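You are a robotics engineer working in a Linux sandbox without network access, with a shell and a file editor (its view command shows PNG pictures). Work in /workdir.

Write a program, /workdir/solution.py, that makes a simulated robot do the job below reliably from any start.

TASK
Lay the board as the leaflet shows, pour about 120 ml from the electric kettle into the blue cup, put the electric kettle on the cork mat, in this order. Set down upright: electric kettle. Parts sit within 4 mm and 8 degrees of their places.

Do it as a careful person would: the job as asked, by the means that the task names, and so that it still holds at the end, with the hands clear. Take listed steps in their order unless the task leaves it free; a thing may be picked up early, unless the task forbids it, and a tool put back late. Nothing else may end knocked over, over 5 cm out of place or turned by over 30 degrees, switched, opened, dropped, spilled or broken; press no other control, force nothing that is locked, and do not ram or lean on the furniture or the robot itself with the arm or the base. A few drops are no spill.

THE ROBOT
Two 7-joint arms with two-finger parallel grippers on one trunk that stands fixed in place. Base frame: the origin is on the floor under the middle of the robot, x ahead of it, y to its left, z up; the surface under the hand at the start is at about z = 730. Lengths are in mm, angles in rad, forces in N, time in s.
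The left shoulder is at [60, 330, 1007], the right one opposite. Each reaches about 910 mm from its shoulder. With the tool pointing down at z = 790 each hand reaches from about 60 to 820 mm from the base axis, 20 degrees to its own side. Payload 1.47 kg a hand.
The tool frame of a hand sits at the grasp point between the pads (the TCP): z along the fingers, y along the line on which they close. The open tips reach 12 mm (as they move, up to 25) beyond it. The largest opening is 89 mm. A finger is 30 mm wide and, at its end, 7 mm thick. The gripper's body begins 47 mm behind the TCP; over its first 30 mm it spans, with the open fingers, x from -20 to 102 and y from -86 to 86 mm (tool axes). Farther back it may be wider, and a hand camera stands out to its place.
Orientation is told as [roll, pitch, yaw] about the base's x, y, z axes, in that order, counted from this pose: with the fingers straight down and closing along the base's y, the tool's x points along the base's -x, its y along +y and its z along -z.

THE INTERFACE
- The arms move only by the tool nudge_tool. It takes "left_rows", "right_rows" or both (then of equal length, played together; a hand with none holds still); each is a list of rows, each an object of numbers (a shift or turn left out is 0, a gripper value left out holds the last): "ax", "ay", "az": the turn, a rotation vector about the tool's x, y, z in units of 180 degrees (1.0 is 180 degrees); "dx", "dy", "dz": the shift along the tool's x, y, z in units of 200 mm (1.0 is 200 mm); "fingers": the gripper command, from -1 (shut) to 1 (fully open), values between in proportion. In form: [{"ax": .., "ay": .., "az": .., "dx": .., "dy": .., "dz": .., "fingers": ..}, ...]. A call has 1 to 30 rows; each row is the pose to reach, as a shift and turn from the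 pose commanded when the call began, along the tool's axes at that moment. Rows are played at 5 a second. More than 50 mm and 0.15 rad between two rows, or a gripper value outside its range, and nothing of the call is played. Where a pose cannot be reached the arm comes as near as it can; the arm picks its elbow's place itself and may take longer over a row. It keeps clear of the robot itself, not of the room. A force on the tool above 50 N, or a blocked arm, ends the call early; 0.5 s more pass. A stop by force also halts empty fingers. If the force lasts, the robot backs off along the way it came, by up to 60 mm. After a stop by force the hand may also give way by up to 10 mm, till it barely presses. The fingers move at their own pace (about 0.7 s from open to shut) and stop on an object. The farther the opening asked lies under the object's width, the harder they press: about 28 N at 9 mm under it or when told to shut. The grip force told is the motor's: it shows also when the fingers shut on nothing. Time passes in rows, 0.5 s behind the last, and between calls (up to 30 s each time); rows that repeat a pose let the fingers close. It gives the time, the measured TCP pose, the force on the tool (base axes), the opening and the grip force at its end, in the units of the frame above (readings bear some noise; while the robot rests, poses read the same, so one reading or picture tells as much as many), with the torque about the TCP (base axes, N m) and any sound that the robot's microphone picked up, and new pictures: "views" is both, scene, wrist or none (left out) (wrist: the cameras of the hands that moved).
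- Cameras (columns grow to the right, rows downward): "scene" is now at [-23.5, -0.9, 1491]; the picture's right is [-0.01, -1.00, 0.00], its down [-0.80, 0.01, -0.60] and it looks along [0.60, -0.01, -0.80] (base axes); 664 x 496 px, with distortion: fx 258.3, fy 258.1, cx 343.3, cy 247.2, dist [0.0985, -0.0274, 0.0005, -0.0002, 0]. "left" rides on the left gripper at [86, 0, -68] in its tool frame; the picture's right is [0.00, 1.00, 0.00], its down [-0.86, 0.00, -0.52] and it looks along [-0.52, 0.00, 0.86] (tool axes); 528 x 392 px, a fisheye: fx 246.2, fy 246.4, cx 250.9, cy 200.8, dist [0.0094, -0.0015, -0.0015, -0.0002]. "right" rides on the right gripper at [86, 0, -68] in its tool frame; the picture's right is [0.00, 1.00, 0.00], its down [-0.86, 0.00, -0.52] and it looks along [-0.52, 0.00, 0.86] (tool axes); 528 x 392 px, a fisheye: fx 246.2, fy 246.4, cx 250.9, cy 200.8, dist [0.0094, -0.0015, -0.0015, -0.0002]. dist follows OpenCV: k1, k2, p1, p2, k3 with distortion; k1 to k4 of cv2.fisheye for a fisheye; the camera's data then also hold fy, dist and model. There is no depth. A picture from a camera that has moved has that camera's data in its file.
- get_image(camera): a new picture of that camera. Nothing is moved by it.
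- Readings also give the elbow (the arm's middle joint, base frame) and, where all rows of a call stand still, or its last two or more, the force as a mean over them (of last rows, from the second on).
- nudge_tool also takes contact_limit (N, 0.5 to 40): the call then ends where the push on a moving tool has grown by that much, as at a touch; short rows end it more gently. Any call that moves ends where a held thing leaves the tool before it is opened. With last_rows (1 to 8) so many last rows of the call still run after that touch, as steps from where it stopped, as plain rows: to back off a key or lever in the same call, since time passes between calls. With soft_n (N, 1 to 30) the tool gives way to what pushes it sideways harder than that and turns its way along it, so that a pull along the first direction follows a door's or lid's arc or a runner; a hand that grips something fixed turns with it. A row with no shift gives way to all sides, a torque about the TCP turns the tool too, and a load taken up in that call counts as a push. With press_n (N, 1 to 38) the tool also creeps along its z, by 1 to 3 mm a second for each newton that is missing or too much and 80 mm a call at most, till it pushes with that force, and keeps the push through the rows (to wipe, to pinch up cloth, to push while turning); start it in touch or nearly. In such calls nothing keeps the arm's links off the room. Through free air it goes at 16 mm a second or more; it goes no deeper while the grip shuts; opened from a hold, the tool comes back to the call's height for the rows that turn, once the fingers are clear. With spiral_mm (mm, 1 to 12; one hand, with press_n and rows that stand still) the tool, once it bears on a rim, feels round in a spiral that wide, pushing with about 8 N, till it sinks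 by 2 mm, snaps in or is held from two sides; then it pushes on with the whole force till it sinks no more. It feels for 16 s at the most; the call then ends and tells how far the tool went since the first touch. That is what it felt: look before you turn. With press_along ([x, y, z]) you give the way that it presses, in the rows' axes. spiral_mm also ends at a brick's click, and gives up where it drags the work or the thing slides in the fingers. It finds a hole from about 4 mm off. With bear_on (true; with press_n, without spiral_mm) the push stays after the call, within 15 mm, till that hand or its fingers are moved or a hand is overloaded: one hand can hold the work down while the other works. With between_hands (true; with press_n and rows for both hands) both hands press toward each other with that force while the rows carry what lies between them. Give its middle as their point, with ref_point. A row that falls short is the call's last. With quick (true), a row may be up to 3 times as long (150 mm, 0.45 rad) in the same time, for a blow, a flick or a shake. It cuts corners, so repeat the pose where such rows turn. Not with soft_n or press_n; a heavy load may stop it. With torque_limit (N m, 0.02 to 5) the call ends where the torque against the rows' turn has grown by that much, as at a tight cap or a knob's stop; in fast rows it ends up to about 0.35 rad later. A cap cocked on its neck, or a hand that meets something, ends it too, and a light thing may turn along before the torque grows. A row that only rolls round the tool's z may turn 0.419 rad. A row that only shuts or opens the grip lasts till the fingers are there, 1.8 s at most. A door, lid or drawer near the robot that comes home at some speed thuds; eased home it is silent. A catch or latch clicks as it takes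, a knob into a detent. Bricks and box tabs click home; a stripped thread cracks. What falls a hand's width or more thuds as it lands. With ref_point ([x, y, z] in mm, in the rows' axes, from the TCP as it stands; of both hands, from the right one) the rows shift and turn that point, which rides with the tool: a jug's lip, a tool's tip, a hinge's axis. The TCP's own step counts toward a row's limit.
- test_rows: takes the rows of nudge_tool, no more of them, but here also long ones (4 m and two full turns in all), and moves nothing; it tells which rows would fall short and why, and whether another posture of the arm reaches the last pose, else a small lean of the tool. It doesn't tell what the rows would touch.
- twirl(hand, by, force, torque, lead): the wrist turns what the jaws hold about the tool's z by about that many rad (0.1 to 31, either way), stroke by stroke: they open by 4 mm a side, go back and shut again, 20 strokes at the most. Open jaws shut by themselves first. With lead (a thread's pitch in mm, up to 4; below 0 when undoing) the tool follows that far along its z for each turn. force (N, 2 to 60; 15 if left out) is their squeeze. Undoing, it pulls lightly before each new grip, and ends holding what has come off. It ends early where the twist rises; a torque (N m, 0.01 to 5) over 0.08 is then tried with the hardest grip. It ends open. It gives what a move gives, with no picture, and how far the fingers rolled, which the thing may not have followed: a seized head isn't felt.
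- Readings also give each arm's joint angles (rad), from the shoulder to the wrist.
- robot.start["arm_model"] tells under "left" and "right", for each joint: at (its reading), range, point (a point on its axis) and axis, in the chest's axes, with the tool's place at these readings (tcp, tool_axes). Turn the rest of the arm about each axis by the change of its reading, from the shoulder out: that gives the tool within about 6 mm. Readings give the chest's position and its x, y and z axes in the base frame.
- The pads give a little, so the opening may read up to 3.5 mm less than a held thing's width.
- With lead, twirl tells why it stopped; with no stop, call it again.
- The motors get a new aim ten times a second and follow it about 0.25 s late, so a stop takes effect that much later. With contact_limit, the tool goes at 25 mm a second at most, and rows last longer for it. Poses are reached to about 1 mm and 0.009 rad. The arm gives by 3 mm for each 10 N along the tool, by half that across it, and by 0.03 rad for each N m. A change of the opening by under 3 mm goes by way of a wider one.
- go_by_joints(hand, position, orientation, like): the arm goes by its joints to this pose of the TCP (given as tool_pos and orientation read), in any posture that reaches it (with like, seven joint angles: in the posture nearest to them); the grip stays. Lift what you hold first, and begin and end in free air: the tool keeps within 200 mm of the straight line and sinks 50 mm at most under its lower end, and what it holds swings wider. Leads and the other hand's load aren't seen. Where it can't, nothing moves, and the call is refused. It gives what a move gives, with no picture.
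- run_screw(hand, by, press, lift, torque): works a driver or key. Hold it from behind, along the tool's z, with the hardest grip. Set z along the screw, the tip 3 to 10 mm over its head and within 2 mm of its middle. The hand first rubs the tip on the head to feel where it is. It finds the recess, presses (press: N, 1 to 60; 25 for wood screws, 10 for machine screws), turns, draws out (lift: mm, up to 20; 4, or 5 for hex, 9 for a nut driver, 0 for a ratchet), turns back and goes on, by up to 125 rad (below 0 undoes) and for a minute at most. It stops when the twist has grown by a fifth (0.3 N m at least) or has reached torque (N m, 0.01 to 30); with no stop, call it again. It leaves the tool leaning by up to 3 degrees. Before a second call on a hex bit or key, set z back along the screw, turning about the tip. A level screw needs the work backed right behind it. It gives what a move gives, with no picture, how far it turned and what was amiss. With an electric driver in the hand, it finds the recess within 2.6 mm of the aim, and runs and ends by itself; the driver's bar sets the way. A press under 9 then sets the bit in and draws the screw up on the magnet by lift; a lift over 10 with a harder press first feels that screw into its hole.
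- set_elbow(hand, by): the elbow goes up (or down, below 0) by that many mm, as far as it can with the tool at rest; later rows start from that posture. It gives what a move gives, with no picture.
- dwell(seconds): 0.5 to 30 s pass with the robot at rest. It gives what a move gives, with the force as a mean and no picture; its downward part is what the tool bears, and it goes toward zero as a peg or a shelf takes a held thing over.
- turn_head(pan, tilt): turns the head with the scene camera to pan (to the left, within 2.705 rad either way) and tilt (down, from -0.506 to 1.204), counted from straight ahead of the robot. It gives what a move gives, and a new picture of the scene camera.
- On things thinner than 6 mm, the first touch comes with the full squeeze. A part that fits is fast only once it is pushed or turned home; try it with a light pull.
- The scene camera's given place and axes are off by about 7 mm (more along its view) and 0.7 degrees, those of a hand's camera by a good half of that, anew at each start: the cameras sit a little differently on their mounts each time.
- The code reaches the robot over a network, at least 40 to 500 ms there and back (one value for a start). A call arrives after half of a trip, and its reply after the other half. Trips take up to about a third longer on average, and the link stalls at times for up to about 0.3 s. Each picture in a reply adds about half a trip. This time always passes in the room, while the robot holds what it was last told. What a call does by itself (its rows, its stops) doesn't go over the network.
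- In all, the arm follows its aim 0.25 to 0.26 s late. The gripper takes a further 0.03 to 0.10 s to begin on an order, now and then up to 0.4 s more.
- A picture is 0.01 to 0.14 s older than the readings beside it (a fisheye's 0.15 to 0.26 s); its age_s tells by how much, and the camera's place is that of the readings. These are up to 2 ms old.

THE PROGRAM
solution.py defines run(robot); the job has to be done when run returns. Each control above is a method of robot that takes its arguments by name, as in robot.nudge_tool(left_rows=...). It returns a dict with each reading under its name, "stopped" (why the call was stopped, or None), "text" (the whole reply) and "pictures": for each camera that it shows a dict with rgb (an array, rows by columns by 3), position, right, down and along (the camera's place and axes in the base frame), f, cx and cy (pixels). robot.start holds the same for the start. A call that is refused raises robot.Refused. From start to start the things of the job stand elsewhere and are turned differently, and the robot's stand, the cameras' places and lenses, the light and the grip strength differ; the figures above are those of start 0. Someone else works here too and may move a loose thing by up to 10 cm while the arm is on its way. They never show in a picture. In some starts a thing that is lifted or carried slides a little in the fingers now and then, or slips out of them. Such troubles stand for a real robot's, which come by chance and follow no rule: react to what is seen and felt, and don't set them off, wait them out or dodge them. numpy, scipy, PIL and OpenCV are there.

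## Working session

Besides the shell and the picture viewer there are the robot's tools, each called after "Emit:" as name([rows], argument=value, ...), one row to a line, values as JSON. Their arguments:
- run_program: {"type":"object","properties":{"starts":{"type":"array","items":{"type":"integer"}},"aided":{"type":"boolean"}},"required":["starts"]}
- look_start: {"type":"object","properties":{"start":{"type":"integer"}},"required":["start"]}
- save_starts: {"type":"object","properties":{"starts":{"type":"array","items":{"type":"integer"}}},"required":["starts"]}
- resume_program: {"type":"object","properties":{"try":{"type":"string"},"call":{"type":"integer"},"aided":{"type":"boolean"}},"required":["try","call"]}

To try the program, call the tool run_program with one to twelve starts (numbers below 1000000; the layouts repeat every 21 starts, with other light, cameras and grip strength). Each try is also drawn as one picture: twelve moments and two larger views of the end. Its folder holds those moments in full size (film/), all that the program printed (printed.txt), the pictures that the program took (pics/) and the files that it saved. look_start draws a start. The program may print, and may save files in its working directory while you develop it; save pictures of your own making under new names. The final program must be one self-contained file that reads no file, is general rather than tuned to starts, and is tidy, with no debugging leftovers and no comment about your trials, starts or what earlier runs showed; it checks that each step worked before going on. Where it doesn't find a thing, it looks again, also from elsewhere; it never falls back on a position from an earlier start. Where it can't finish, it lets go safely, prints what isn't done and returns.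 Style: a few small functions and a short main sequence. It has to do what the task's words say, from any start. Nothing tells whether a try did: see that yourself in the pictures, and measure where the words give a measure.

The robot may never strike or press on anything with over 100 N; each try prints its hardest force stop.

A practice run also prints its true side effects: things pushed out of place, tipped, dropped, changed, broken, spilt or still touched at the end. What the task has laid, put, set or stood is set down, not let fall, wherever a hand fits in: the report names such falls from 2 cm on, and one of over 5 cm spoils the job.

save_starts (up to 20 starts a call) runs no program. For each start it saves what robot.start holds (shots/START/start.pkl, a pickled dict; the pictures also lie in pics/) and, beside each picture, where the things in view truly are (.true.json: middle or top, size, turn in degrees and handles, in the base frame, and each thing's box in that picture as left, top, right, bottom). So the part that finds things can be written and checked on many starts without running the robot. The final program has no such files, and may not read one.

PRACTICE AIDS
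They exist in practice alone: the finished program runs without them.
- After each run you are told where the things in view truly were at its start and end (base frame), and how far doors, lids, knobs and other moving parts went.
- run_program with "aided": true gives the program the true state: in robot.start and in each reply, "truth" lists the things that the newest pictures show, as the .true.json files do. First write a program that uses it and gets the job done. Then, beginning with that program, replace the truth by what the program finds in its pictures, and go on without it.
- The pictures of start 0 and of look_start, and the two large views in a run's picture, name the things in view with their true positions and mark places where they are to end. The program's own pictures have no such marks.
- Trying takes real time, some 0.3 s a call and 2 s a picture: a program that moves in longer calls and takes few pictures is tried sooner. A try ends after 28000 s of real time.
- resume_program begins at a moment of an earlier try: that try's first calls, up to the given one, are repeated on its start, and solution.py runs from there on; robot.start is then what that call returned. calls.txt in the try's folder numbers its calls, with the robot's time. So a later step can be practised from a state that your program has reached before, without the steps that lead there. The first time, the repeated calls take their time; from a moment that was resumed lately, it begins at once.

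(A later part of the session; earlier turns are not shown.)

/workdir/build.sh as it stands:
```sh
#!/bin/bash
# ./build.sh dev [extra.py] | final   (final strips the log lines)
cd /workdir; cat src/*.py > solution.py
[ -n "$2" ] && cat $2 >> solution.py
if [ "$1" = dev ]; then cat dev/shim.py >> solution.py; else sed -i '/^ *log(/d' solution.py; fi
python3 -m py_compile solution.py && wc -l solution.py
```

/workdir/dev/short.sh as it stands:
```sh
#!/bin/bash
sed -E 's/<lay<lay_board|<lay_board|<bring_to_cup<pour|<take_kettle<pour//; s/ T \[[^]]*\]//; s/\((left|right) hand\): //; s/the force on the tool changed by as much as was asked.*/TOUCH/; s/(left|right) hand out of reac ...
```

```bash
cd /workdir && cat src/60_lay.py src/70_kettle.py
```

```text
# ---------------------------------------------------------------- grasping and carrying

def close_on(arm, grasp, goal):
    """Go the last of the way, or as far as the fingertips have room, and shut the hand."""
    arm.grasp = grasp
    if not (arm.move(goal @ pose(-Z * 3), 5, contact_limit=5) and arm.move_exactly(goal)):
        arm.move(arm.tool @ pose(-Z * 1.2))
        arm.grasp = replace(grasp, hold=grasp.hold @ pose(Z * apply(inv(goal), place(arm.tool))))
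    if near(arm.tool, goal, 6, 3):
        arm.grip(0)
    return arm.holding


def seize(table, arm, grasp, posture, pictures):
    """Close the hand on a thing. False if it is no longer where it was seen, or not between the pads."""
    thing = grasp.thing
    arm.travel(table.at[thing] @ grasp.hold @ pose(-Z * 100), posture)
    for distance in (80, 55 if thing is KETTLE else 30):
        arm.move(table.at[thing] @ grasp.hold @ pose(-Z * distance), 15, gap=grasp.gap + 15, contact_limit=6)
        picture = arm.look()
        if refine(thing, table.at[thing], [picture], (8, 4, 2))[1] < 0.6 * thing.enough:
            arm.move(arm.tool @ pose(-Z * 40))
            return False
    table.at[thing], _ = settle(thing, table.at[thing], [*pictures, picture], (4, 2))
    goal = table.at[thing] @ grasp.hold
    arm.move(goal @ pose(-Z * (distance - 5)), 3, gap=grasp.gap)
    if close_on(arm, grasp, goal):
        return True
    arm.let_go()
    table.failed_grasps.append(grasp)
    return False


def carry(table, arm, goal, step=20, turn=0.1):
    """Take the held thing to the goal pose, no higher above what is on the way than need be."""
    relief = table.relief(without=[arm.grasp.thing], margin=15)
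    points = np.vstack([apply(inv(arm.grasp.hold), arm.grasp.thing.points), hand_points(arm.gap)])
    path = arm.way_round(goal @ arm.grasp.hold)
    lift = np.maximum(0, (30 if arm.grasp.thing is KETTLE else 10) - table.headroom(relief, path, points))
    path[:, 2, 3] += [lift[max(0, i - 3):i + 4].max() for i in range(len(path))]
    return arm.follow(arm.smooth(path, step, turn))


# ---------------------------------------------------------------- laying the board

def hold_at(point, yaw, lean=0, back=0):
    """The tool aimed at a point of a thing from the side yaw, lean off the thing's axis."""
    return pose(point) @ spin(Z, yaw) @ spin(Y, lean) @ DOWN @ pose(-Z * back)


GRASPS = [
    *[Grasp(STICK, hold_at(Z * 90, yaw), 7, 28) for yaw in (0, 180)],
    *[Grasp(STICK, hold_at(Z * 66, yaw, 78, 20), 7, 28, 5) for yaw in (0, 180)],
    *[Grasp(STICK, hold_at(Z * 62, yaw, 78, back), 22, 38, back - 20)
      for yaw in (90, 270) for back in (24.5, 25.5, 27)],
    *[Grasp(SPOON, hold_at(X * along, yaw, 0, back), width, width + 11.5, dislike) for yaw in (0, 180)
      for along, back, width, dislike in [(5, 28, 6.5, 0), (5, 30.5, 6.5, 14), (12, 33, 5, 24), (50, 28, 28, 8),
                                          (50, 30.5, 28, 20), (-25, 24, 8, 16), (-55, 23, 9, 6)]],
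    *[Grasp(SPOON, OVERTURNED @ hold_at(X * along, 0, 0, back), 9, 22, back - 30)
      for along in (-55, -30) for back in (30, 33)],
    *[Grasp(CUP, hold_at(Z * height, yaw, lean, 6), 79, OPEN, abs(lean) / 10 + abs(np.sin(np.radians(yaw))))
      for yaw in [*range(-45, 46, 15), *range(135, 226, 15)]
      for lean, height in [(0, 60), (20, 56), (-20, 56), (40, 56), (55, 54), (67, 52), (77, 50)]],
]


def seat_of(table, part):
    return table.at[BOARD] @ LEAFLET[part]


def reads_upward(stick, pictures):
    """How well the word printed on the stick matches one that runs from its foot to its top."""
    word = cv2.putText(np.zeros((120, 560), np.float32), "ORANGE", (10, 100), cv2.FONT_HERSHEY_SIMPLEX, 4, 1, 22)
    left, top, width, height = cv2.boundingRect(np.uint8(word))
    word = cv2.resize(word[top:top + height, left:left + width], (122, 21), interpolation=cv2.INTER_AREA)
    word = cv2.GaussianBlur(word - word.mean(axis=1, keepdims=True), (0, 0), 1.5)
    face, matches = box(np.arange(-9, 9, 0.5), (-3,), np.arange(17, 88, 0.5)).reshape(36, -1, 3), []
    for picture in pictures:
        facing = stick @ spin(Z, 180 * (apply(inv(stick), place(picture.camera))[1] > 0))
        seen = sample(picture.rgb[..., 2], picture.pixels(apply(facing, face)))
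        matches.append(cv2.matchTemplate(seen, word, cv2.TM_CCOEFF_NORMED).max())
    return max(matches)


def ways_to_lay(part, frame, pictures):
    """From which pose to which seat the part can be taken, each with a dislike.

    The stick's faces are alike, and only the print tells its ends apart. A cup that lies on
    its side may first have to stand in its ring with the handle another way.
    """
    if part is STICK:
        sticks = [frame @ about(Z * 52.5, spin(axis, 180)) for axis in (X * 0, X, Y, Z)]
        return [(stick, LEAFLET[part], 6 * stick[1, 0] - 150 * reads_upward(stick, pictures)) for stick in sticks]
    if part is SPOON:
        return [(frame, LEAFLET[part] if frame[2, 2] > 0 else LEAFLET[part] @ OVERTURNED, 0)]
    turns = range(0, 360, 30) if tilt_of(frame[:3, 2]) > 30 else [0]
    return [(frame, LEAFLET[part] @ spin(Z, turn), 6 * (turn > 0)) for turn in turns]


def lack_of_room(table, relief, ends, gap):
    """How deep the hand would reach into other things at either end, or its fingertips into the board's rims."""
    ways_in = ends[:, None] @ pose(np.outer([0, 25, 50, 75], -Z))
    fingertips = box(range(-15, 16, 5), np.linspace(-gap / 2 - 8, gap / 2 + 8, 9), (24.5,))
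    x, y, z = apply(inv(table.at[BOARD]) @ ends[0], fingertips).T
    on_rim = (abs(abs(x - 70) - 20) < 2.8) & (abs(y) < 82) | (abs(np.hypot(x + 35, y + 25) - 31.5) < 5)
    return max(0, -table.headroom(relief, ways_in, hand_points(gap)).min(), *16.5 - z[on_rim])


def choose_grasp(table, part, pictures):
    """A grasp from above with room and reach both here and on the board, its posture and its seat."""
    relief, options, paths = np.maximum(table.relief([part, BOARD]), table.relief([part], 0)), [], []
    grasps = [grasp for grasp in GRASPS if grasp.thing is part]
    for (frame, seat, dislike), grasp in product(ways_to_lay(part, table.at[part], pictures), grasps):
        ends = np.array([frame, table.at[BOARD] @ seat]) @ grasp.hold
        crowding = lack_of_room(table, relief, ends, grasp.gap)
        if tilt_of(-ends[0, :3, 2]) < 45 and crowding < 10:
            dislike += table.dislike(grasp) + 20 * crowding ** 0.5
            for long_way in (False, True):
                options.append((frame, seat, grasp, dislike + long_way / 2))
                paths.append([ends[0], *sweep(*lifted(ends, 80), long_way), ends[1]])
    if not options:
        raise Trouble(f"there is no room to grasp the {part.name}")
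    costs, postures = table.left.rate(paths)
    best = np.argmin(costs + [dislike for *_, dislike in options])
    table.at[part], seat, grasp, _ = options[best]
    log('  grasp', part.name, len(options), costs[best], options[best][3], grasp.hold[:3, 2], grasp.hold[:3, 3])
    return grasp, postures[best], seat


BY_BOWL = Grasp(SPOON, hold_at([50, 0, 8], 0, 90, 12), 28, 55)
BY_NECK = Grasp(SPOON, hold_at(X * -5, 0, 0, 24), 7, 28)


def turn_over(table):
    """Turn the spoon over in the air: the right hand rolls it by its bowl, and the left takes it anew."""
    left, right = table.left, table.right
    left.move(lifted(left.tool, 42), 7)
    carry(table, left, pose([400, 60, 980]) @ spin(Z, -90) @ OVERTURNED)
    roll = left.load @ BY_BOWL.hold @ spin(Z, np.linspace(0, -180, 25))
    right.travel(roll[0] @ pose(-Z * 100), right.rate([roll[::6]])[1][0])
    right.move(roll[0] @ pose(-Z * 50), 10, gap=BY_BOWL.gap)
    taken = close_on(right, BY_BOWL, roll[0])
    if taken:
        left.let_go()
        right.follow(roll[1:])
        left.move(right.load @ BY_NECK.hold @ pose(-Z * 30), 10, gap=BY_NECK.gap)
        if not close_on(left, BY_NECK, right.load @ BY_NECK.hold) and right.holding:
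            raise Trouble("the teaspoon cannot be turned over")
    right.let_go()
    right.travel(right.aside)
    return taken


def feel_into_slot(arm, goal):
    """Dab round the aim until the stick sinks below the slot's rim, 28 mm above its seat."""
    rim = 28
    for shift in [(0, 0, 0), *ring(1, 0, 6), *ring(2, 0, 10), *ring(3.2, 0, 14), *ring(4.5, 0, 20)]:
        aim = pose(shift) @ goal
        arm.move_exactly(lifted(aim, rim + 2.5), 3)
        if arm.sink_to(goal, rim - 5, 1.5, 2.5):
            return arm.sink_to(goal, 8, 2, 6)
        rim = max(28, arm.tool[2, 3] - goal[2, 3])
    return False


def set_in_place(table, part, seat):
    """Carry the part to its place on the board, lower it till it touches and let go."""
    arm = table.left
    over, hover = (65, 45) if part is STICK else (45, 22)
    arm.move(lifted(arm.tool, 42), 7)
    for _ in range(4):
        if arm.holding and carry(table, arm, lifted(table.at[BOARD] @ seat, over)):
            arm.move(lifted(table.at[BOARD] @ seat @ arm.grasp.hold, hover), 5, contact_limit=4)
        if not arm.holding:
            break
        if table.track(BOARD, [arm.unloaded(arm.look())]):
            goal = table.at[BOARD] @ seat @ arm.grasp.hold
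            if part is STICK:
                if not feel_into_slot(arm, goal):
                    continue
            else:
                arm.move_exactly(lifted(goal, 8), 3)
            arm.sink_to(goal, -3, 1, 2.5)
            break
    table.at[part] = arm.load
    arm.let_go()


# How far off a part may seem, in mm across the board and in degrees. The slot and the ring do the rest.
LEEWAY = {STICK: (6, 20), SPOON: (2.5, 6), CUP: (2.8, 5)}


def first_misplaced(table, strict_with=None):
    """Look the board over: the first part of the leaflet that does not sit in its place, if any."""
    for _ in range(3):
        pictures = table.circle_board()
        if table.track(BOARD, pictures):
            break
    for part in LEAFLET:
        seat = seat_of(table, part)
        frame, quality = refine(part, seat, pictures)
        if part is CUP:
            quality *= np.mean([picture.shows("blue", apply(frame, CUP_HANDLE[2:5])) for picture in pictures])
        marks = [part.middle * Z, (part.points.min(axis=0) + part.points.max(axis=0)) / 2]
        off = apply(frame, marks) - apply(seat, marks)
        errors = norm(off * [1, 1, 0.4], axis=1).max(), apart(frame, seat)[1]
        log('  seated?', part.name, off[1], np.array(errors), 'q%.2f' % quality)
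        if quality < 0.43 or any(np.divide(errors, LEEWAY[part]) > (1 if part is strict_with else (1.6, 2))):
            return part
        table.at[part] = frame
    return None


def lay(table, part):
    """Lay this part and those after it, again and again until all are seen to sit in their places."""
    for attempt in range(20):
        if part is None:
            return
        pictures = table.find(part, [place(table.at[TRAY]) + Z * 40])
        grasp, posture, seat = choose_grasp(table, part, pictures)
        if seize(table, table.left, grasp, posture, pictures):
            if seat[2, 2] < 0 and turn_over(table):
                seat = LEAFLET[part]
            set_in_place(table, part, seat)
            part = first_misplaced(table, strict_with=part if attempt < 14 else None)
    raise Trouble(f"the {part.name} does not sit in its place")


def lay_board(table):
    table.map_others(table.survey(BOARD, TRAY, CUP, MAT, KETTLE))
    table.calibrate()
    lay(table, STICK)


# ---------------------------------------------------------------- taking the kettle

SAG, SWAY = 11, (0.4, 0.1, 0.4, 0.3, 0.3, 0.5)
HANDLE_GRASPS = [Grasp(KETTLE, pose([146, 0, 108]) @ spin(Z, -90) @ spin(Y, 90 - pitch) @ DOWN, 30, 50, pitch / 10, 15)
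                 for pitch in (10, 17)]
TOP_GRASPS = [Grasp(KETTLE, pose([115, 0, 192], np.radians(lean)) @ spin(Z, flip) @ DOWN, 42, 68, norm(lean) / 15, 15)
              for lean in box((-28, -14, 0, 14, 28), (-45, -35, -20, 0, 20), (0,)) for flip in (0, 180)]
TOP_GRASPS = [grasp for grasp in TOP_GRASPS if apply(grasp.hold, box((-20, 102), (-16, 16), (-47,)))[:, 2].min() > 210]


def pouring(table, relief, heading, tilt):
    """The kettle with its spout over the cup and its handle toward heading, as low as there is room for."""
    tilts = np.arange(tilt, max(tilt, 88) + 1, 3)
    spout = pose(place(table.at[CUP]) + Z * 97) @ spin(Z, heading) @ pose(X * 8)
    kettles = spout @ spin(Y, -tilts) @ pose(-SPOUT)
    lack = np.interp(tilts, (40, 72), (45, 12)) - table.headroom(relief, kettles, KETTLE.points)
    return lifted(kettles[0], max(0, *lack))


def pour_plans(table, hold, lead=(), postures=1):
    """Ways to pour, the best first: the handle's heading, the tool's path and the posture at its start."""
    relief, headings, paths, heights = table.relief([KETTLE], 15), np.arange(-100, 11, 10), [], []
    over_mat = pose(place(table.at[MAT]) + Z * 80) @ spin(Z, -45) @ hold
    for heading in headings:
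        kettles = np.array([pouring(table, relief, heading, tilt) for tilt in (0, 45, 77, 88)])
        tools = kettles @ hold
        heights.append(apply(kettles[2], SPOUT)[2])
        paths.append([*lead, *sweep([table.right.tool, *lead][-1], tools[0], count=5),
                      *tools[[1, 2, 3, 1]], *sweep(tools[0], over_mat, count=4)])
    costs, starts = table.right.rate(paths, postures)
    log('  headings', costs, np.int32(heights) - 839)
    order = np.argsort(costs + np.divide(heights, 4) + abs(headings + 55) / 15)
    return [(headings[i], paths[i], starts[i]) for i in order]


def handle_costs(table, kettles):
    """For poses of the kettle: how awkward each handle grasp is, and the tool's way in and up."""
    tools = [kettle @ grasp.hold for kettle, grasp in product(kettles, HANDLE_GRASPS)]
    leads = np.array([[tool @ pose(-Z * 100), tool, lifted(tool, 120)] for tool in tools])
    room = table.headroom(table.relief([KETTLE], 15), leads, hand_points(60)).min(axis=1)
    costs = table.right.rate(leads)[0] + 100 * (room < 0)
    return costs.reshape(len(kettles), -1) + [table.dislike(grasp) for grasp in HANDLE_GRASPS], leads


def stroke(table, degrees):
    """The poses of the kettle while it is turned where it stands."""
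    return table.at[KETTLE] @ about(-X * 30, spin(Z, np.linspace(0, degrees, 19)))


def turn_needed(table):
    """By how many degrees to turn the kettle so that the right hand gets at its handle from the robot's side."""
    kettle, relief = table.at[KETTLE], table.relief([KETTLE], 10)
    heading = bearing(kettle[:3, 0]) - bearing(place(kettle) - table.right.linkage.points[0])
    turns = np.array([turn for turn in range(-350, 351, 10) if -133 < wrapped(heading + turn) < -25])
    strokes = np.array([stroke(table, turn) for turn in turns])
    crowding = ramp(table.headroom(relief, strokes, KETTLE.points), -1, -5).mean(axis=1)
    effort = 9 * (turns != 0) + abs(turns - 30) / 40 + abs(wrapped(heading + turns) + 88) / 10
    costs = handle_costs(table, strokes[:, -1])[0].min(axis=1)
    best = np.argmin(costs + effort + 60 * crowding)
    log('  needed', turns[best], round(wrapped(heading)), round(wrapped(heading + turns[best])), costs[[best]], crowding[[best]])
    return turns[best]


def turning(table, needed):
    """A grasp on top of the handle, its posture and the tool's path for as much of a turn as it can make."""
    options = list(product(TOP_GRASPS, needed * np.array([1, 0.7, 0.45, 0.25])))
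    paths = np.array([stroke(table, degrees) @ grasp.hold for grasp, degrees in options])
    costs, postures = table.right.rate(np.hstack([paths[:, :1] @ pose(-Z * 60), paths[:, ::6]]), 8)
    costs += [table.dislike(grasp) + abs(needed - degrees) / 10 for grasp, degrees in options]
    costs[table.headroom(table.relief([KETTLE], 10), paths[:, ::2], hand_points(70)).min(axis=1) < 0] += 100
    best = np.argmin(costs)
    log('  turning', needed, options[best][1], costs[[best]], options[best][0].hold[:3, 2])
    return options[best][0], postures[best], paths[best]


def sagged(hold, degrees=SAG):
    """The hold once the kettle's weight has pried the fingers apart a little."""
    return about(place(hold), spin(Y, degrees)) @ hold


def check_hold(arm, picture):
    """See how the kettle now hangs in the fingers. False if it cannot be made out there."""
    fits = []
    for slide, sag in product((0, 35), (0, 8, -8, 20, 35)):
        hold = lifted(sagged(arm.grasp.hold, sag), slide)
        frame, quality = refine(KETTLE, arm.tool @ inv(hold), [picture], (16, 10, 6, 3), SWAY, hold)
        fits.append((frame, quality - 0.08 * bool(fits)))
        if quality > 0.62:
            break
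    frame, quality = best_of(fits)
    log('  hold kettle q %.2f' % quality, _err(KETTLE, frame), len(fits))
    if quality > 0.4:
        arm.grasp = replace(arm.grasp, hold=inv(frame) @ arm.tool)
    return quality > 0.4


def take_kettle(table):
    """Lift the kettle by its handle, after turning it where it stands if need be."""
    arm = table.right
    for _ in range(8):
        pictures = table.find(KETTLE)
        needed = turn_needed(table)
        if needed:
            grasp, posture, path = turning(table, needed)
            if seize(table, arm, grasp, posture, pictures):
                arm.follow(arm.smooth(path, 6, 0.06), contact_limit=20)
                table.at[KETTLE] = arm.load
                arm.let_go()
            continue
        costs, leads = handle_costs(table, [table.at[KETTLE]])
        grasp, lead = HANDLE_GRASPS[costs.argmin()], leads[costs.argmin()]
        if seize(table, arm, grasp, pour_plans(table, grasp.hold, lead, 14)[0][2], pictures):
            arm.move(lifted(arm.tool, 80), 5)
            arm.grasp = replace(grasp, hold=sagged(grasp.hold))
            return
    raise Trouble("cannot get hold of the kettle")
```

```bash
cd /workdir && cat src/80_pour.py src/90_main.py dev/shim.py dev/drops.py dev/resume_lay.py sm.sh
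```

```text
# ---------------------------------------------------------------- pouring

WANTED, STILL_TO_COME = 120, 9  # ml: in all, and what runs on until the kettle is tipped back


def water_in(cup, picture):
    """Millilitres in the cup, from where the grey water ends on the far side of its blue wall."""
    heights = np.arange(5, 68, 0.25)
    radii = np.interp(heights, *np.transpose(CUP_BODY)[::-1]) - 3
    away = bearing(place(cup) - place(picture.camera)) + np.arange(-44, 45, 2)
    wall = place(cup) + apply(spin(Z, away), np.c_[radii, 0 * radii, heights])
    green = np.percentile(sample(picture.rgb[..., 1], picture.pixels(wall)), 10, axis=0)
    without_glints = np.min([np.roll(green, shift) for shift in range(6, 25)], axis=0)
    drop = (without_glints - np.roll(green, -6)) * (heights > 17) * (heights < 66)
    if drop.max() < 3.3:
        return 0
    filled = (heights > 6.5) & (heights < heights[drop.argmax()])
    return np.pi * ((radii[filled] - 1) ** 2).sum() * 0.25 / 1000


def watch(table, yaws, *sights):
    """The left hand's poses for looking at spots from distances, all from one side. It takes the first."""
    paths = [[view(spot, distance, yaw, 52) for spot, distance in sights] for yaw in yaws]
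    costs, postures = table.left.rate(paths)
    costs[table.headroom(table.relief([KETTLE], 30), paths, hand_points(OPEN)).min(axis=1) < 20] += 100
    best = np.argmin(costs + 2 * np.arange(len(paths)))
    log('  watch', costs, best)
    table.left.travel(paths[best][0], postures[best])
    return paths[best]


def bring_to_cup(table):
    """Hold the kettle over the cup; the heading of its handle and the left hand's pose for a close view."""
    arm = table.right
    for _ in range(3):
        plans = pour_plans(table, sagged(arm.grasp.hold, -SAG))
        heading = next((heading for heading, path, _ in plans if arm.reaches(path)), plans[0][0])
        log('  heading', heading)
        goal = pouring(table, table.relief([KETTLE], 15), heading, SAG)
        spot = place(table.at[CUP]) + apply(spin(Z, heading), [25, 0, 135])
        _, close = watch(table, heading + np.array([-50, -65, -35, 45, 30]), (spot + Z * 40, 380), (spot, 250))
        if table.track(BOARD, [table.left.look()]) and carry(table, arm, goal, 15, 0.05):
            if table.track(BOARD, [arm.unloaded(table.left.look())]):
                return heading, close
    raise Trouble("the kettle cannot be brought to the cup")


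def fill_cup(table, relief, heading, close):
    """Tilt the kettle about its spout, ever more slowly, until the cup holds enough."""
    arm, readings = table.right, [0, 0]
    for _ in range(90):
        picture = table.left.look()
        table.at[CUP], quality = refine(CUP, seat_of(table, CUP), [picture], (8, 4, 2), LEVEL)
        if quality < 0.3 or not arm.holding:
            return None
        readings.append(water_in(table.at[CUP], picture))
        water, before = readings[-1], readings[-2]
        log('  water %.1f tilt %.1f' % (water, tilt_of(arm.load[:3, 2])), apply(arm.load, SPOUT) - place(table.at[CUP]))
        if np.median(readings[-3:]) > WANTED - STILL_TO_COME or water > WANTED:
            return water
        check_hold(arm, picture)
        tilt = tilt_of(arm.load[:3, 2])
        if tilt > 55 and not near(table.left.tool, close, 20, 5):
            table.left.move(close)
        for_even_flow = np.clip((7 - water + before) / 10, -0.6, 0.6) * (water > 0)
        step = np.clip(62 - tilt, for_even_flow if any(readings[-3:]) else 1.5, 8)
        kettle = arm.load @ about(SPOUT, spin(Y, -step))
        shift = apply(pouring(table, relief, heading, tilt + step), SPOUT) - apply(kettle, SPOUT)
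        if tilt > 100 or not arm.move(pose(shift) @ kettle @ arm.grasp.hold, 5, 0.025, contact_limit=6):
            return None
    return None


def pour(table):
    table.left.travel(table.left.aside)
    take_kettle(table)
    arm = table.right
    for extra_room in (0, 20, 40):
        heading, close = bring_to_cup(table)
        relief, far = table.relief([KETTLE], 15) + extra_room, table.left.tool
        water = fill_cup(table, relief, heading, close)
        arm.move(lifted(arm.load, 20) @ about(SPOUT, spin(Y, 10)) @ arm.grasp.hold, 20, 0.07)
        log('=water', [round(water_in(refine(CUP, table.at[CUP], [p := table.left.look()], (4, 2), LEVEL)[0], p)) for _ in range(3)])
        table.left.move(far)
        tilts = np.linspace(tilt_of(arm.load[:3, 2]), 0, 6)
        way_back = [pouring(table, relief + 15, heading, tilt) @ arm.grasp.hold for tilt in tilts]
        arm.follow(arm.smooth(way_back, 12, 0.05))
        arm.grasp = replace(arm.grasp, hold=sagged(arm.grasp.hold, 5))
        if water:
            return
    raise Trouble("the cup did not fill")


# ---------------------------------------------------------------- setting the kettle down

def standing(table, spot):
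    """The upright pose at a spot in which the right hand can set the kettle down and leave it."""
    arm, relief = table.right, table.relief(without=[KETTLE, MAT], margin=15)
    for goal in pose(spot) @ spin(Z, [-45, -30, -60, -15, -75, 0, -90]):
        tool = goal @ arm.grasp.hold
        path = [*sweep(arm.tool, lifted(tool, 100)), tool, tool @ pose(-Z * 75)]
        if table.headroom(relief, path[-2:], hand_points(60)).min() > 0 and arm.reaches(path):
            return goal
    raise Trouble("the arm cannot reach to set the kettle down")


def lower_kettle(arm, goal):
    """Lower the kettle onto its goal, the wrist kept up. True once the hand no longer bears its weight."""
    tool = lifted(goal, 30) @ arm.grasp.hold
    if arm.move(tool @ spin(Y, min(0, tilt_of(tool[:3, 2]) - 97)), 5, 0.03, contact_limit=6):
        arm.move(lifted(arm.tool, -70), 2, contact_limit=6)
    for _ in range(12):
        if arm.read("force")[2] > -2:
            return True
        if not arm.move(lifted(arm.tool, -1.5)):
            break
    return False


def covers_mat(table):
    """Look from above whether the mat lies under the kettle rather than beside it."""
    spot = place(table.at[KETTLE])
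    pictures = table.circle(table.right, spot, (-60, 0), 15, 480)
    table.at[KETTLE], _ = search(KETTLE, pictures, spot, 100)
    for picture in pictures:
        picture.hide(table.at[KETTLE], KETTLE.solids)
    frame, quality = search(MAT, pictures, spot, 130)
    if quality > 0.5 and near(frame, table.at[MAT], 150, 181):
        table.at[MAT] = frame
    return near(table.at[MAT], table.at[KETTLE], 35, 181)


def put_on_mat(table):
    """Stand the kettle on the mat, the left camera watching both."""
    arm = table.right
    for attempt in range(7):
        if not arm.holding:
            take_kettle(table)
        goal = standing(table, place(table.at[MAT]) + Z * 8)
        carry(table, arm, lifted(goal, 70), 15, 0.05)
        watch(table, np.roll((-110, -95, -125, -80), attempt), (place(goal) + Z * 120, 400))
        picture = table.left.look()
        table.left.travel(table.left.aside)
        seen = check_hold(arm, picture) or attempt > 3
        if table.track(MAT, [arm.unloaded(picture)]) and seen and near(arm.load, lifted(goal, 70), 50, 10):
            goal[:2, 3] = place(table.at[MAT])[:2]
            if lower_kettle(arm, goal):
                table.at[KETTLE] = goal
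                arm.let_go()
                if covers_mat(table):
                    return
    raise Trouble("the kettle does not stand on the mat")


# ---------------------------------------------------------------- the job

def look_over(table):
    """See that the board is still as it was laid and that the kettle still stands on the mat."""
    table.survey(KETTLE)
    lay(table, first_misplaced(table))
    if not near(table.at[KETTLE], table.at[MAT], 60, 181):
        raise Trouble("the kettle is not on the mat")


def put_back(table, arm):
    """Set down what the hand holds where it was taken from."""
    thing = arm.grasp.thing
    carry(table, arm, lifted(table.at[thing], 45), 15, 0.05)
    arm.move(lifted(arm.tool, -300), 3, contact_limit=10 if thing is KETTLE else 3)
    arm.let_go()


STEPS = {"lay the board": lay_board, "pour the water": pour,
         "put the kettle on the mat": put_on_mat, "check the result": look_over}


def run(robot):
    table, to_do = Table(robot), list(STEPS)
    try:
        while to_do:
            STEPS[to_do[0]](table)
            to_do.pop(0)
    except (Trouble, robot.Refused) as trouble:
        print(f"Stopped, as {trouble}. Not done: {', '.join(to_do)}.")
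    finally:
        for arm in (table.left, table.right):
            if arm.holding:
                put_back(table, arm)
            arm.travel(arm.aside)


# ======== dev shim
import pickle as _pk, traceback as _tb, inspect as _in, time as _tm
_LOG=open('log.txt','w'); _META=[]; _TRUTH={}; _CLK=[0,0]
def log(*a):
    with np.printoptions(precision=1,suppress=True,linewidth=220): print('%d/%.0f'%(_CLK[1],_CLK[0]),*a,file=_LOG,flush=True)
_N={BOARD:'serving board',TRAY:'crockery board',MAT:'cork mat',STICK:'drink stick',SPOON:'long teaspoon',CUP:'blue cup',KETTLE:'electric kettle'}
_M={KETTLE:[36.5,0,101.5],CUP:[15,0,36],STICK:[0,0,52.5],SPOON:[0,0,7.3],BOARD:[0,0,20],MAT:[0,0,4],TRAY:[0,0,18]}
def _err(th,T):
    t=_TRUTH.get(_N[th])
    if not t: return 'at',place(T),round(bearing(T[:3,0]))
    y=wrapped(bearing(T[:3,0])-t['yaw'])
    if th in (STICK,TRAY): y=wrapped(2*y)/2
    return np.r_[apply(T,_M[th])-t['centre'],y*(th is not MAT),np.degrees(np.arccos(np.clip(T[2,2],-1,1)))-t['tilt']]
def _where(): return '<'.join(f.function for f in _in.stack(0)[2:9] if f.function not in ('w','call','follow','<module>','run','_run_code','_run_module_as_main','move'))[:60]
class _Robot:
    def __init__(s,r): s.r=r; s.start=r.start; s.Refused=r.Refused; s.last=r.start; s.table=None
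    def __getattr__(s,n):
        def call(**k):
            _CLK[1]+=1
            try: r=getattr(s.r,n)(**k)
            except s.Refused as e: log('!REFUSED',n,e,_where()); raise
            if 'left_tool_pos' in r: s.last=r; _CLK[0]=r['clock']
            for t in r.get('truth') or []:
                o=_TRUTH.get(t['name']); _TRUTH[t['name']]=t
                if o and t['name'] in ('serving board','crockery board','cork mat','cup','saucer','serving leaflet') and norm(np.subtract(o['centre'],t['centre']))>1.8: log('!MOVED',t['name'],o['centre'],t['centre'],o['yaw'],t['yaw'])
            for c in r.get('pictures') or {}:
                p=dict(r['pictures'][c]); p['rgb']=cv2.imencode('.png',p['rgb'])[1]
                _META.append(dict(cam=c,pic=p,call=_CLK[1],where=_where(),truth=dict(_TRUTH),last={a:b for a,b in s.last.items() if a not in ('pictures','arm_model')}))
            h=k.get('hand') or ('left' if 'left_rows' in k else 'right')
            extra=[l[:150] for l in r['text'].split('\n') if n not in('get_image','turn_head') and not l.strip().startswith(('clock','left_','right_','chest','head','right joints allow','left joints allow','stopped','truth','stops so far','hardest press','every row is in'))]
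            if n in('nudge_tool','go_by_joints'):
                log('.' if not (r['stopped'] or extra) else '!',n[:2],h[0],np.array(r[h+'_tool_pos']),'F',np.array(r[h+'_force']),'T',r[h+'_wrist_torque'],'g',r[h+'_finger_gap'],r[h+'_finger_force'],_where(),(r['stopped'] or '')[11:90],extra or '')
            elif extra: log('!',n,extra)
            return r
        return call
def _wrap(name,after):
    f=globals()[name]
    def w(*a,**k):
        r=f(*a,**k)
        if _in.stack(0)[1].function not in ('search','settle','check_hold','fill_cup','<genexpr>','<listcomp>'): after(r,*a)
        return r
    globals()[name]=w
for _n in ('search','settle','refine'):
    _wrap(_n,lambda r,th,*a,_n=_n: log(' ',_n,th.name,'pic',len(_META)-1,'q %.2f'%r[1],_err(th,r[0]),_where()))
def _final():
    t=_TRUTH.get('serving board')
    if not t: return
    B=pose([*t['centre'][:2],730])@spin(Z,t['yaw'])
    log('=FINAL',*[_err(p,B@s) for p,s in LEAFLET.items()],'kettle',place(_true(KETTLE))-place(_true(MAT)),_TRUTH['electric kettle']['tilt'])
_T=[]
_ti=Table.__init__
def _init(s,r): _ti(s,r); _T.append(s)
Table.__init__=_init
_look=Arm.look
def _look2(s):
    p=_look(s)
    for a in (_T[0].left,_T[0].right):
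        if a.holding and a.grasp.thing is not KETTLE: log('  inhand',a.grasp.thing.name,_err(a.grasp.thing,a.load))
    return p
Arm.look=_look2
_WEIGH=globals().get('_WEIGH',0)
def _weigh():
    if _WEIGH: f=[_T[0].robot.r.dwell(seconds=.5)['right_force'][2] for _ in range(_WEIGH)]; _CLK[1]+=_WEIGH; log('=weight %.1f g +- %.1f'%(-np.mean(f)/.00981,np.std(f)/.00981/_WEIGH**.5))
_btc,_pom=bring_to_cup,put_on_mat
def put_on_mat(t): _weigh(); return _pom(t)
STEPS["put the kettle on the mat"]=put_on_mat
_run=run
def run(robot):
    t0=_tm.time()
    try: _run(_Robot(robot))
    except Exception: log('!CRASH',_tb.format_exc())
    _final(); log('=real time',round(_tm.time()-t0),'cpu',round(_tm.process_time()))
    _pk.dump(_META,open('meta.pkl','wb'))
def _true(th): t=_TRUTH[_N[th]]; return pose(t['centre'])@spin(Z,t['yaw'])@pose(-np.array(_M[th],float))


# ---- practice only: lose each part once on the way, lay only
import time as _t0
_R=np.random.default_rng(int(_t0.time()*1000)%2**31); _done=set(); _carry=carry
def carry(table,arm,goal,*a):
    th=arm.grasp.thing
    if th in _done: return _carry(table,arm,goal,*a)
    _done.add(th); f=arm.follow
    def cut(path,**k):
        del arm.follow
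        n=int(_R.integers(2,max(3,len(path))))
        if n>4: f(path[:n-3]); path=path[n-3:n+2]
        else: path=path[:n+2]
        path[:1]=between(arm.tool,path[0],48,.145); rows=arm.rows(path)
        for r in rows[-3:]: r['fingers']=min(1,2*(arm.grasp.width+8)/OPEN-1)
        arm.reply=arm.robot.nudge_tool(left_rows=rows); log('DROP',th.name,n)
        arm.grasp=replace(arm.grasp,play=0)
        return False
    arm.follow=cut
    return _carry(table,arm,goal,*a)
for _k in list(STEPS)[1:]: STEPS[_k]=lambda t:None
def put_on_mat(t): pass


def _lay(table):
    table.left.grip(OPEN)
    global search
    s=search
    search=lambda th,*a: (_true(BOARD),1) if th is BOARD else s(th,*a)
    table.map_others(table.survey(BOARD, TRAY, CUP, MAT, KETTLE)); table.calibrate(); search=s; table.at[SPOON]=_true(SPOON); lay(table, first_misplaced(table))
for _k in list(STEPS): STEPS[_k]=lambda t:None
STEPS["lay the board"]=_lay
def put_on_mat(t): pass
_cg=choose_grasp; _n=[0]
def choose_grasp(t,p,*a):
    _cnt[0]+=1
    if p is CUP or _cnt[0]>5: raise Trouble("test over")
    return _cg(t,p,*a)
_cnt=[0]
#!/bin/bash
# sm.sh runglob: one-line-per-event summary
for R in /workdir/runs/$1; do L=$R/log.txt
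echo "== $(basename $R) grasps: $(grep -oP '  grasp \K(drink|teas|blue)' $L | cut -c1 | tr -d '\n') turns $(grep -c ' turning ' $L) dabs $(grep -c '! nu.*sink_to<feel_into' $L) $(grep -oP '  heading \S+' $L | tr -d '\n') $(grep -oP '=water.*' $L| tr -d '\n') $(cat $R/printed.txt | head -2)"
grep -E '=FINAL|=weight|left the tool|CRASH|MOVED|passed its limit|blocked' $L | head -${2:-6} | /workdir/dev/short.sh 140
done
```

```bash
cd /workdir && ./build.sh dev && grep -E '  grasp |close_on' runs/033_start133/log.txt | sed -n 6,30p | ./dev/short.sh 200; echo; grep -E '  grasp |close_on' runs/033_start134/log.txt | sed -n 6,34p | ./dev/short.sh 200
```

```text
1479 solution.py
69/122 . nu l [330.1 175.8 831.1] F [0.1 -0.8 0.] g 27.9 0.1 close_on<seize
70/122 . nu l [330.4 175.5 827.3] F [1.1 0. -0.5] g 27.9 0.2 move_exactly<close_on<seize
71/123 . nu l [329.4 177.3 828.6] F [-0.3 0. -0.3] g 27.9 0.1 move_exactly<close_on<seize
72/124 . nu l [331.4 177.2 827.4] F [0. 0.1 -0.4] g 27.9 0.0 move_exactly<close_on<seize
73/126 . nu l [331.4 177.2 827.5] F [-0.5 -0.7 0.4] g 6.6 28.0 grip<close_on<seize
102/178 grasp teaspoon 28 1.2850227714721543 0.5 [0. 0. -1.] [5. 0. 28.]
111/193 . nu l [377.5 206. 780.7] F [-0.3 0.6 -0.5] g 17.6 0.0 close_on<seize
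112/194 . nu l [378.1 205.7 778.3] F [-0.9 0.7 0.3] g 17.6 0.1 move_exactly<close_on<seize
113/196 . nu l [378. 205.6 778.4] F [1. 0.2 0.] g 6.4 27.0 grip<close_on<seize
138/244 grasp teaspoon 8 0.6035765691795718 47.287935779923025 [0. 0. 1.] [-55. -0. -18.]
147/257 ! nu l [412.9 141.2 773.6] F [-0.1 1.3 1.2] g 22.2 0.1 close_on<seize row 5 TOUCH
148/258 . nu l [413. 140.1 774.4] F [-0.7 0.5 0.4] g 22.2 0.0 close_on<seize
159/275 grasp teaspoon 8 0.9442069432123747 48.66440403757518 [0. 0. 1.] [-30. -0. -18.]
168/290 ! nu l [392.2 141. 772.] F [0.4 0.1 1.4] g 22.0 0.0 close_on<seize row 5 TOUCH
169/291 . nu l [390.9 140.9 773.1] F [-0.8 0.2 0.2] g 22.0 0.1 close_on<seize
180/309 grasp teaspoon 8 0.5118856874963224 66.54764882691673 [0. 0. 1.] [-55. -0. -18.]
189/323 ! nu l [414. 140. 774.] F [-0.8 0.6 2.1] g 21.9 0.0 close_on<seize row 5 TOUCH
190/324 . nu l [413.7 139.8 775.] F [-0.2 -0.1 0.5] g 21.9 0.0 close_on<seize
201/342 grasp teaspoon 4 0.6262674533654837 78.1007985849904 [0. 0. 1.] [-30. -0. -18.]
210/355 ! nu l [389.2 140.7 772.] F [0.2 0.3 0.8] g 22.1 0.1 close_on<seize row 5 TOUCH
211/356 . nu l [389.8 141.4 772.7] F [0.5 -0.9 -0.1] g 22.1 0.1 close_on<seize
222/374 grasp teaspoon 8 0.3340698317161307 83.22234672591881 [0. 0. 1.] [-55. -0. -18.]
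231/388 ! nu l [415.5 141.4 773.3] F [-0.2 0.1 0.7] g 22.2 0.0 close_on<seize row 5 TOUCH
232/389 . nu l [415.4 141.4 773.3] F [0. 0.4 -0.2] g 22.2 0.0 close_on<seize
243/406 grasp teaspoon 8 0.4276549361736883 81.97859993747272 [0. 0. 1.] [-30. -0. -18.]

68/126 . nu l [371.3 172.5 775.6] F [0.2 -0.5 0.] g 38.0 0.0 close_on<seize
69/126 . nu l [370.3 171.4 773.6] F [-0.4 0.1 0.5] g 38.0 0.1 move_exactly<close_on<seize
70/127 . nu l [371.6 172.3 772.9] F [0.5 -0.2 0.9] g 38.0 0.0 move_exactly<close_on<seize
71/128 . nu l [371.2 170.9 773.4] F [-1.1 -0.4 0.5] g 38.0 0.1 move_exactly<close_on<seize
72/130 . nu l [370.9 170.9 773.2] F [-0.2 -0.7 0.4] g 22.4 21.9 grip<close_on<seize
121/211 grasp teaspoon 28 1.6205386505524195 0.0 [-0. 0. -1.] [5. -0. 28.]
130/225 . nu l [406.1 274.7 781.1] F [0.3 0.9 0.5] g 18.3 0.0 close_on<seize
131/226 . nu l [404.9 273.5 778.] F [-1.5 -0.3 -0.2] g 18.3 0.0 move_exactly<close_on<seize
132/228 . nu l [404.9 273.5 778.1] F [0.2 0.4 0.1] g 6.9 21.6 grip<close_on<seize
156/272 grasp teaspoon 16 15.009634861880649 60.362870238191064 [-0. 0. -1.] [-55. -0. 23.]
165/286 ! nu l [314.5 204.6 759.7] F [-0.8 1.3 2.4] g 20.8 0.0 close_on<seize row 5 TOUCH
166/287 . nu l [314.2 204.5 760.6] F [-0.6 0.1 -1.] g 20.8 0.1 close_on<seize
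177/305 grasp teaspoon 24 3.6944061764979055 61.30797307738992 [-0. 0. -1.] [5. -0. 28.]
186/320 ! nu l [346.3 153.9 776.] F [0.2 0.2 1.] g 17.6 0.0 close_on<seize row 5 TOUCH
187/320 . nu l [346.1 154.2 777.] F [-0.2 -1.4 0.7] g 17.6 0.1 close_on<seize
198/338 grasp teaspoon 20 3.165906684199402 65.16302498416078 [-0. 0. -1.] [12. -0. 33.]
207/353 ! nu l [349.7 149.7 776.7] F [0.7 -0.2 1.2] g 16.3 0.0 close_on<seize row 5 TOUCH
208/354 . nu l [349.6 148.7 777.6] F [0.3 -1.2 -0.8] g 16.8 0.0 close_on<seize
219/372 grasp teaspoon 20 1.2041125356925417 76.02717383678174 [-0. 0. -1.] [50. -0. 30.5]
228/387 ! nu l [371.6 117.8 779.6] F [-0.5 -0.1 1.6] g 40.0 0.1 close_on<seize row 5 TOUCH
229/388 . nu l [371.5 118. 780.4] F [1. 0.4 0.2] g 40.0 0.0 close_on<seize
240/406 grasp teaspoon 24 3.8369296607288885 71.82527436479037 [0. 0. -1.] [5. 0. 28.]
249/424 ! nu l [344.9 152.8 775.4] F [-0.7 -0.1 1.7] g 17.4 0.1 close_on<seize row 5 TOUCH
250/425 . nu l [344.9 152.8 776.4] F [0. 0.9 0.9] g 17.7 0.1 close_on<seize
261/444 grasp teaspoon 20 15.230909541457912 65.17107937989981 [0. 0. -1.] [-55. 0. 23.]
270/462 ! nu l [314.6 204.5 760.] F [0.6 -1.2 1.1] g 20.3 0.1 close_on<seize row 5 TOUCH
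271/463 . nu l [313.3 204.5 760.8] F [0.1 0.3 0.1] g 20.3 0.0 close_on<seize
272/464 . nu l [313.4 204.4 760.9] F [-0.8 0.4 0.] g 0.1 17.9 grip<close_on<seize
283/484 grasp teaspoon 24 3.2734106429811107 76.57907952569568 [0. 0. -1.] [12. 0. 33.]
```

Emit:
run_program(starts=[131,124,120,127,129,128], aided=true)

```text
start 131: the program ran to its end; ended at 495 s after 271 calls; force stops 0; side effects: none; picture: runs/034_start131/film.png
truly, at the start (base frame, mm): serving board middle [399.0, -81.0, 750.0], turned 167.0 degrees; drink stick middle [279.0, 231.0, 790.0], turned -74.0 degrees; long teaspoon middle [351.0, 163.0, 757.0], turned 16.0 degrees; blue cup middle [359.0, 324.0, 774.0], turned 148.0 degrees; electric kettle middle [769.0, -395.0, 831.0], turned -101.0 degrees; cork mat middle [461.0, -377.0, 734.0], turned 22.0 degrees; crockery board middle [327.0, 245.0, 748.0], turned -74.0 degrees; cup middle [614.0, -167.0, 767.0], turned -86.0 degrees
truly, at the end (base frame, mm): serving board middle [399.0, -81.0, 750.0], turned 167.0 degrees; drink stick middle [419.0, -149.0, 794.0], turned 167.0 degrees; long teaspoon middle [331.0, -65.0, 749.0], turned -103.0 degrees; blue cup middle [424.0, -60.0, 778.0], turned 167.0 degrees; electric kettle middle [487.0, -402.0, 839.0], turned -45.0 degrees; cork mat middle [461.0, -377.0, 734.0], turned 22.0 degrees; kettle lid middle [463.0, -377.0, 932.0], turned to -0.0 degrees (shut 0.0, open 82.0); kettle switch middle [528.0, -441.0, 937.0], turned to 0.0 degrees (shut 0.0, open 14.0)
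truly, parts that move: kettle lid turns from 0 (shut) to 82 (open) degrees: -0 at the start, -0 to -0 on the way, -0 at the end; kettle switch turns from 0 (shut) to 14 (open) degrees: 0 at the start, 0 to 0 on the way, 0 at the end

start 124: the program ran to its end; ended at 610 s after 349 calls; force stops 0; side effects: none; picture: runs/034_start124/film.png
truly, at the start (base frame, mm): serving board middle [365.0, -17.0, 750.0], turned -72.0 degrees; drink stick middle [281.0, 303.0, 790.0], turned -99.0 degrees; long teaspoon middle [317.0, 211.0, 757.0], turned -9.0 degrees; blue cup middle [508.0, 331.0, 758.0], turned 73.0 degrees; electric kettle middle [713.0, -418.0, 831.0], turned 108.0 degrees; cork mat middle [393.0, -299.0, 734.0], turned -175.0 degrees; cup middle [614.0, -117.0, 767.0], turned -86.0 degrees; saucer middle [613.0, -100.0, 741.0], turned -90.0 degrees; crockery board middle [330.0, 295.0, 748.0], turned -99.0 degrees; kettle switch middle [695.0, -364.0, 929.0], turned to -0.0 degrees (shut 0.0, open 14.0); silver sachet middle [587.0, 48.0, 733.0]
truly, at the end (base frame, mm): serving board middle [365.0, -17.0, 750.0], turned -72.0 degrees; drink stick middle [412.0, 36.0, 794.0], turned -72.0 degrees; long teaspoon middle [386.0, -83.0, 749.0], turned 19.0 degrees; blue cup middle [334.0, -6.0, 778.0], turned -72.0 degrees; electric kettle middle [411.0, -334.0, 839.0], turned -38.0 degrees; cork mat middle [393.0, -298.0, 734.0], turned -175.0 degrees; kettle switch middle [456.0, -369.0, 937.0], turned to 0.0 degrees (shut 0.0, open 14.0); kettle lid middle [383.0, -312.0, 932.0], turned to -0.0 degrees (shut 0.0, open 82.0)
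truly, parts that move: kettle switch turns from 0 (shut) to 14 (open) degrees: -0 at the start, -0 to -0 on the way, 0 at the end; kettle lid turns from 0 (shut) to 82 (open) degrees: -0 at the start, -0 to -0 on the way, -0 at the end

start 120: the program ran to its end; ended at 507 s after 275 calls; force stops 0; side effects: none; picture: runs/034_start120/film.png
truly, at the start (base frame, mm): serving board middle [350.0, 26.0, 750.0], turned -24.0 degrees; drink stick middle [268.0, 299.0, 790.0], turned -86.0 degrees; long teaspoon middle [325.0, 219.0, 757.0], turned 4.0 degrees; blue cup middle [459.0, 377.0, 764.0], turned -13.0 degrees; electric kettle middle [728.0, -433.0, 831.0], turned -88.0 degrees; cork mat middle [409.0, -296.0, 734.0], turned -18.0 degrees; crockery board middle [318.0, 303.0, 748.0], turned -86.0 degrees
truly, at the end (base frame, mm): serving board middle [350.0, 26.0, 750.0], turned -24.0 degrees; drink stick middle [342.0, 97.0, 794.0], turned -23.0 degrees; long teaspoon middle [413.0, -2.0, 749.0], turned 66.0 degrees; blue cup middle [322.0, 11.0, 778.0], turned -23.0 degrees; electric kettle middle [438.0, -322.0, 839.0], turned -47.0 degrees; cork mat middle [409.0, -296.0, 734.0], turned -18.0 degrees; kettle switch middle [477.0, -363.0, 937.0], turned to 0.0 degrees (shut 0.0, open 14.0); kettle lid middle [414.0, -297.0, 932.0], turned to -0.0 degrees (shut 0.0, open 82.0)
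truly, parts that move: kettle lid turns from 0 (shut) to 82 (open) degrees: -0 at the start, -0 to -0 on the way, -0 at the end; kettle switch turns from 0 (shut) to 14 (open) degrees: -0 at the start, -0 to -0 on the way, 0 at the end

start 127: the program ran to its end; ended at 469 s after 289 calls; force stops 0; side effects: none; picture: runs/034_start127/film.png
truly, at the start (base frame, mm): serving board middle [448.0, 48.0, 750.0], turned -88.0 degrees; drink stick middle [343.0, 316.0, 790.0], turned -90.0 degrees; long teaspoon middle [394.0, 231.0, 757.0], turned 0.0 degrees; blue cup middle [547.0, 304.0, 766.0], turned -91.0 degrees; electric kettle middle [672.0, -479.0, 831.0], turned -119.0 degrees; cork mat middle [379.0, -207.0, 734.0], turned 73.0 degrees; crockery board middle [393.0, 316.0, 748.0], turned -90.0 degrees
truly, at the end (base frame, mm): serving board middle [448.0, 48.0, 750.0], turned -88.0 degrees; drink stick middle [508.0, 86.0, 794.0], turned -88.0 degrees; long teaspoon middle [452.0, -23.0, 749.0], turned 2.0 degrees; blue cup middle [422.0, 66.0, 778.0], turned -87.0 degrees; electric kettle middle [404.0, -233.0, 839.0], turned -44.0 degrees; cork mat middle [379.0, -207.0, 734.0], turned 73.0 degrees; kettle switch middle [445.0, -272.0, 937.0], turned to 0.0 degrees (shut 0.0, open 14.0); kettle lid middle [379.0, -208.0, 932.0], turned to -0.0 degrees (shut 0.0, open 82.0)
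truly, parts that move: kettle switch turns from 0 (shut) to 14 (open) degrees: -0 at the start, -0 to -0 on the way, 0 at the end; kettle lid turns from 0 (shut) to 82 (open) degrees: -0 at the start, -0 to -0 on the way, -0 at the end

start 129: the program ran to its end; ended at 636 s after 337 calls; force stops 0; side effects: none; picture: runs/034_start129/film.png
truly, at the start (base frame, mm): serving board middle [490.0, 9.0, 750.0], turned 99.0 degrees; drink stick middle [379.0, 293.0, 790.0], turned -77.0 degrees; long teaspoon middle [446.0, 221.0, 757.0], turned 13.0 degrees; blue cup middle [604.0, 304.0, 766.0], turned 57.0 degrees; electric kettle middle [791.0, -350.0, 831.0], turned 105.0 degrees; cork mat middle [452.0, -306.0, 734.0], turned 151.0 degrees
truly, at the end (base frame, mm): serving board middle [490.0, 9.0, 750.0], turned 99.0 degrees; drink stick middle [435.0, -34.0, 794.0], turned 99.0 degrees; long teaspoon middle [480.0, 78.0, 749.0], turned -170.0 degrees; blue cup middle [518.0, -7.0, 778.0], turned 99.0 degrees; electric kettle middle [477.0, -335.0, 839.0], turned -45.0 degrees; cork mat middle [452.0, -306.0, 734.0], turned 151.0 degrees; kettle lid middle [452.0, -311.0, 932.0], turned to -0.0 degrees (shut 0.0, open 82.0); kettle switch middle [517.0, -375.0, 937.0], turned to 0.0 degrees (shut 0.0, open 14.0)
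truly, parts that move: kettle switch turns from 0 (shut) to 14 (open) degrees: -0 at the start, -0 to -0 on the way, 0 at the end; kettle lid turns from 0 (shut) to 82 (open) degrees: -0 at the start, -0 to -0 on the way, -0 at the end

start 128: the program ran to its end; ended at 468 s after 282 calls; force stops 0; side effects: none; picture: runs/034_start128/film.png
truly, at the start (base frame, mm): serving board middle [354.0, -79.0, 750.0], turned 144.0 degrees; drink stick middle [337.0, 193.0, 790.0], turned -83.0 degrees; long teaspoon middle [398.0, 114.0, 757.0], turned 7.0 degrees; blue cup middle [476.0, 299.0, 774.0], turned -124.0 degrees; electric kettle middle [684.0, -465.0, 831.0], turned -50.0 degrees; cork mat middle [349.0, -404.0, 734.0], turned 67.0 degrees; crockery board middle [387.0, 199.0, 748.0], turned -83.0 degrees; silver sachet middle [587.0, -2.0, 733.0]; cup middle [614.0, -167.0, 767.0], turned -86.0 degrees; serving leaflet middle [710.0, 191.0, 863.0], turned -79.0 degrees
truly, at the end (base frame, mm): serving board middle [354.0, -78.0, 750.0], turned 144.0 degrees; drink stick middle [346.0, -148.0, 794.0], turned 144.0 degrees; long teaspoon middle [298.0, -38.0, 749.0], turned -126.0 degrees; blue cup middle [387.0, -70.0, 778.0], turned 145.0 degrees; electric kettle middle [374.0, -430.0, 839.0], turned -45.0 degrees; cork mat middle [349.0, -403.0, 734.0], turned 67.0 degrees; kettle switch middle [414.0, -470.0, 937.0], turned to 0.0 degrees (shut 0.0, open 14.0); kettle lid middle [349.0, -405.0, 932.0], turned to -0.0 degrees (shut 0.0, open 82.0)
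truly, parts that move: kettle lid turns from 0 (shut) to 82 (open) degrees: -0 at the start, -0 to -0 on the way, -0 at the end; kettle switch turns from 0 (shut) to 14 (open) degrees: -0 at the start, -0 to -0 on the way, 0 at the end
```

```bash
cd /workdir; ./sm.sh '034_*' 8; cp -r src /tmp/src_034
```

```text
== 034_start120 grasps: dtb turns 0 dabs 0   heading 0 =water [123, 121, 122] 
275/507 =FINAL [1.2 -0.1 0.5 -1. 0.] [0.9 -0.5 0.3 0. 0.] [-0.4 0.3 0. -1. 0.] kettle [4.1 0.7 7.5] 0
== 034_start124 grasps: dtbb turns 1 dabs 1   heading -40 =water [116, 118, 117] 
349/610 =FINAL [1.1 -0.6 0.5 0. 0.] [0.6 -0.6 0.3 -1. 0.] [1. 0.3 0. 0. 0.] kettle [-10.8 -13.5 7.5] 0
== 034_start127 grasps: dtb turns 0 dabs 0   heading -50 =water [118, 119, 118] 
289/469 =FINAL [0.7 -0.9 0.5 0. 0.] [-1.6 1. 0.3 0. 0.] [0.3 1.1 0. -1. 0.] kettle [-1.3 -0.6 7.5] 0
== 034_start128 grasps: dtb turns 0 dabs 1   heading -20 =water [114, 114, 115] 
282/468 =FINAL [-0.1 -0.7 0.5 0. 0.] [-0.6 1.1 0.3 -0. 0.] [-2.1 0.5 0. -1. 0.] kettle [-0.8 -1.2 7.5] 0
== 034_start129 grasps: dttb turns 1 dabs 0   heading -70 =water [126, 126, 126] 
337/636 =FINAL [-0.8 -1.3 0.5 0. 0.] [-1. 0.1 0.3 -1. -5.] [-0.2 0.2 0. 0. 0.] kettle [-0.8 -3.2 7.5] 0
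== 034_start131 grasps: dtb turns 0 dabs 0   heading -50 =water [118, 118, 116] 
271/495 =FINAL [0.2 -0.3 0.5 0. 0.] [-0.2 -0.3 0.3 -0. 0.] [0.1 -1.1 0. 0. 0.] kettle [0.2 0.8 7.5] 0
```

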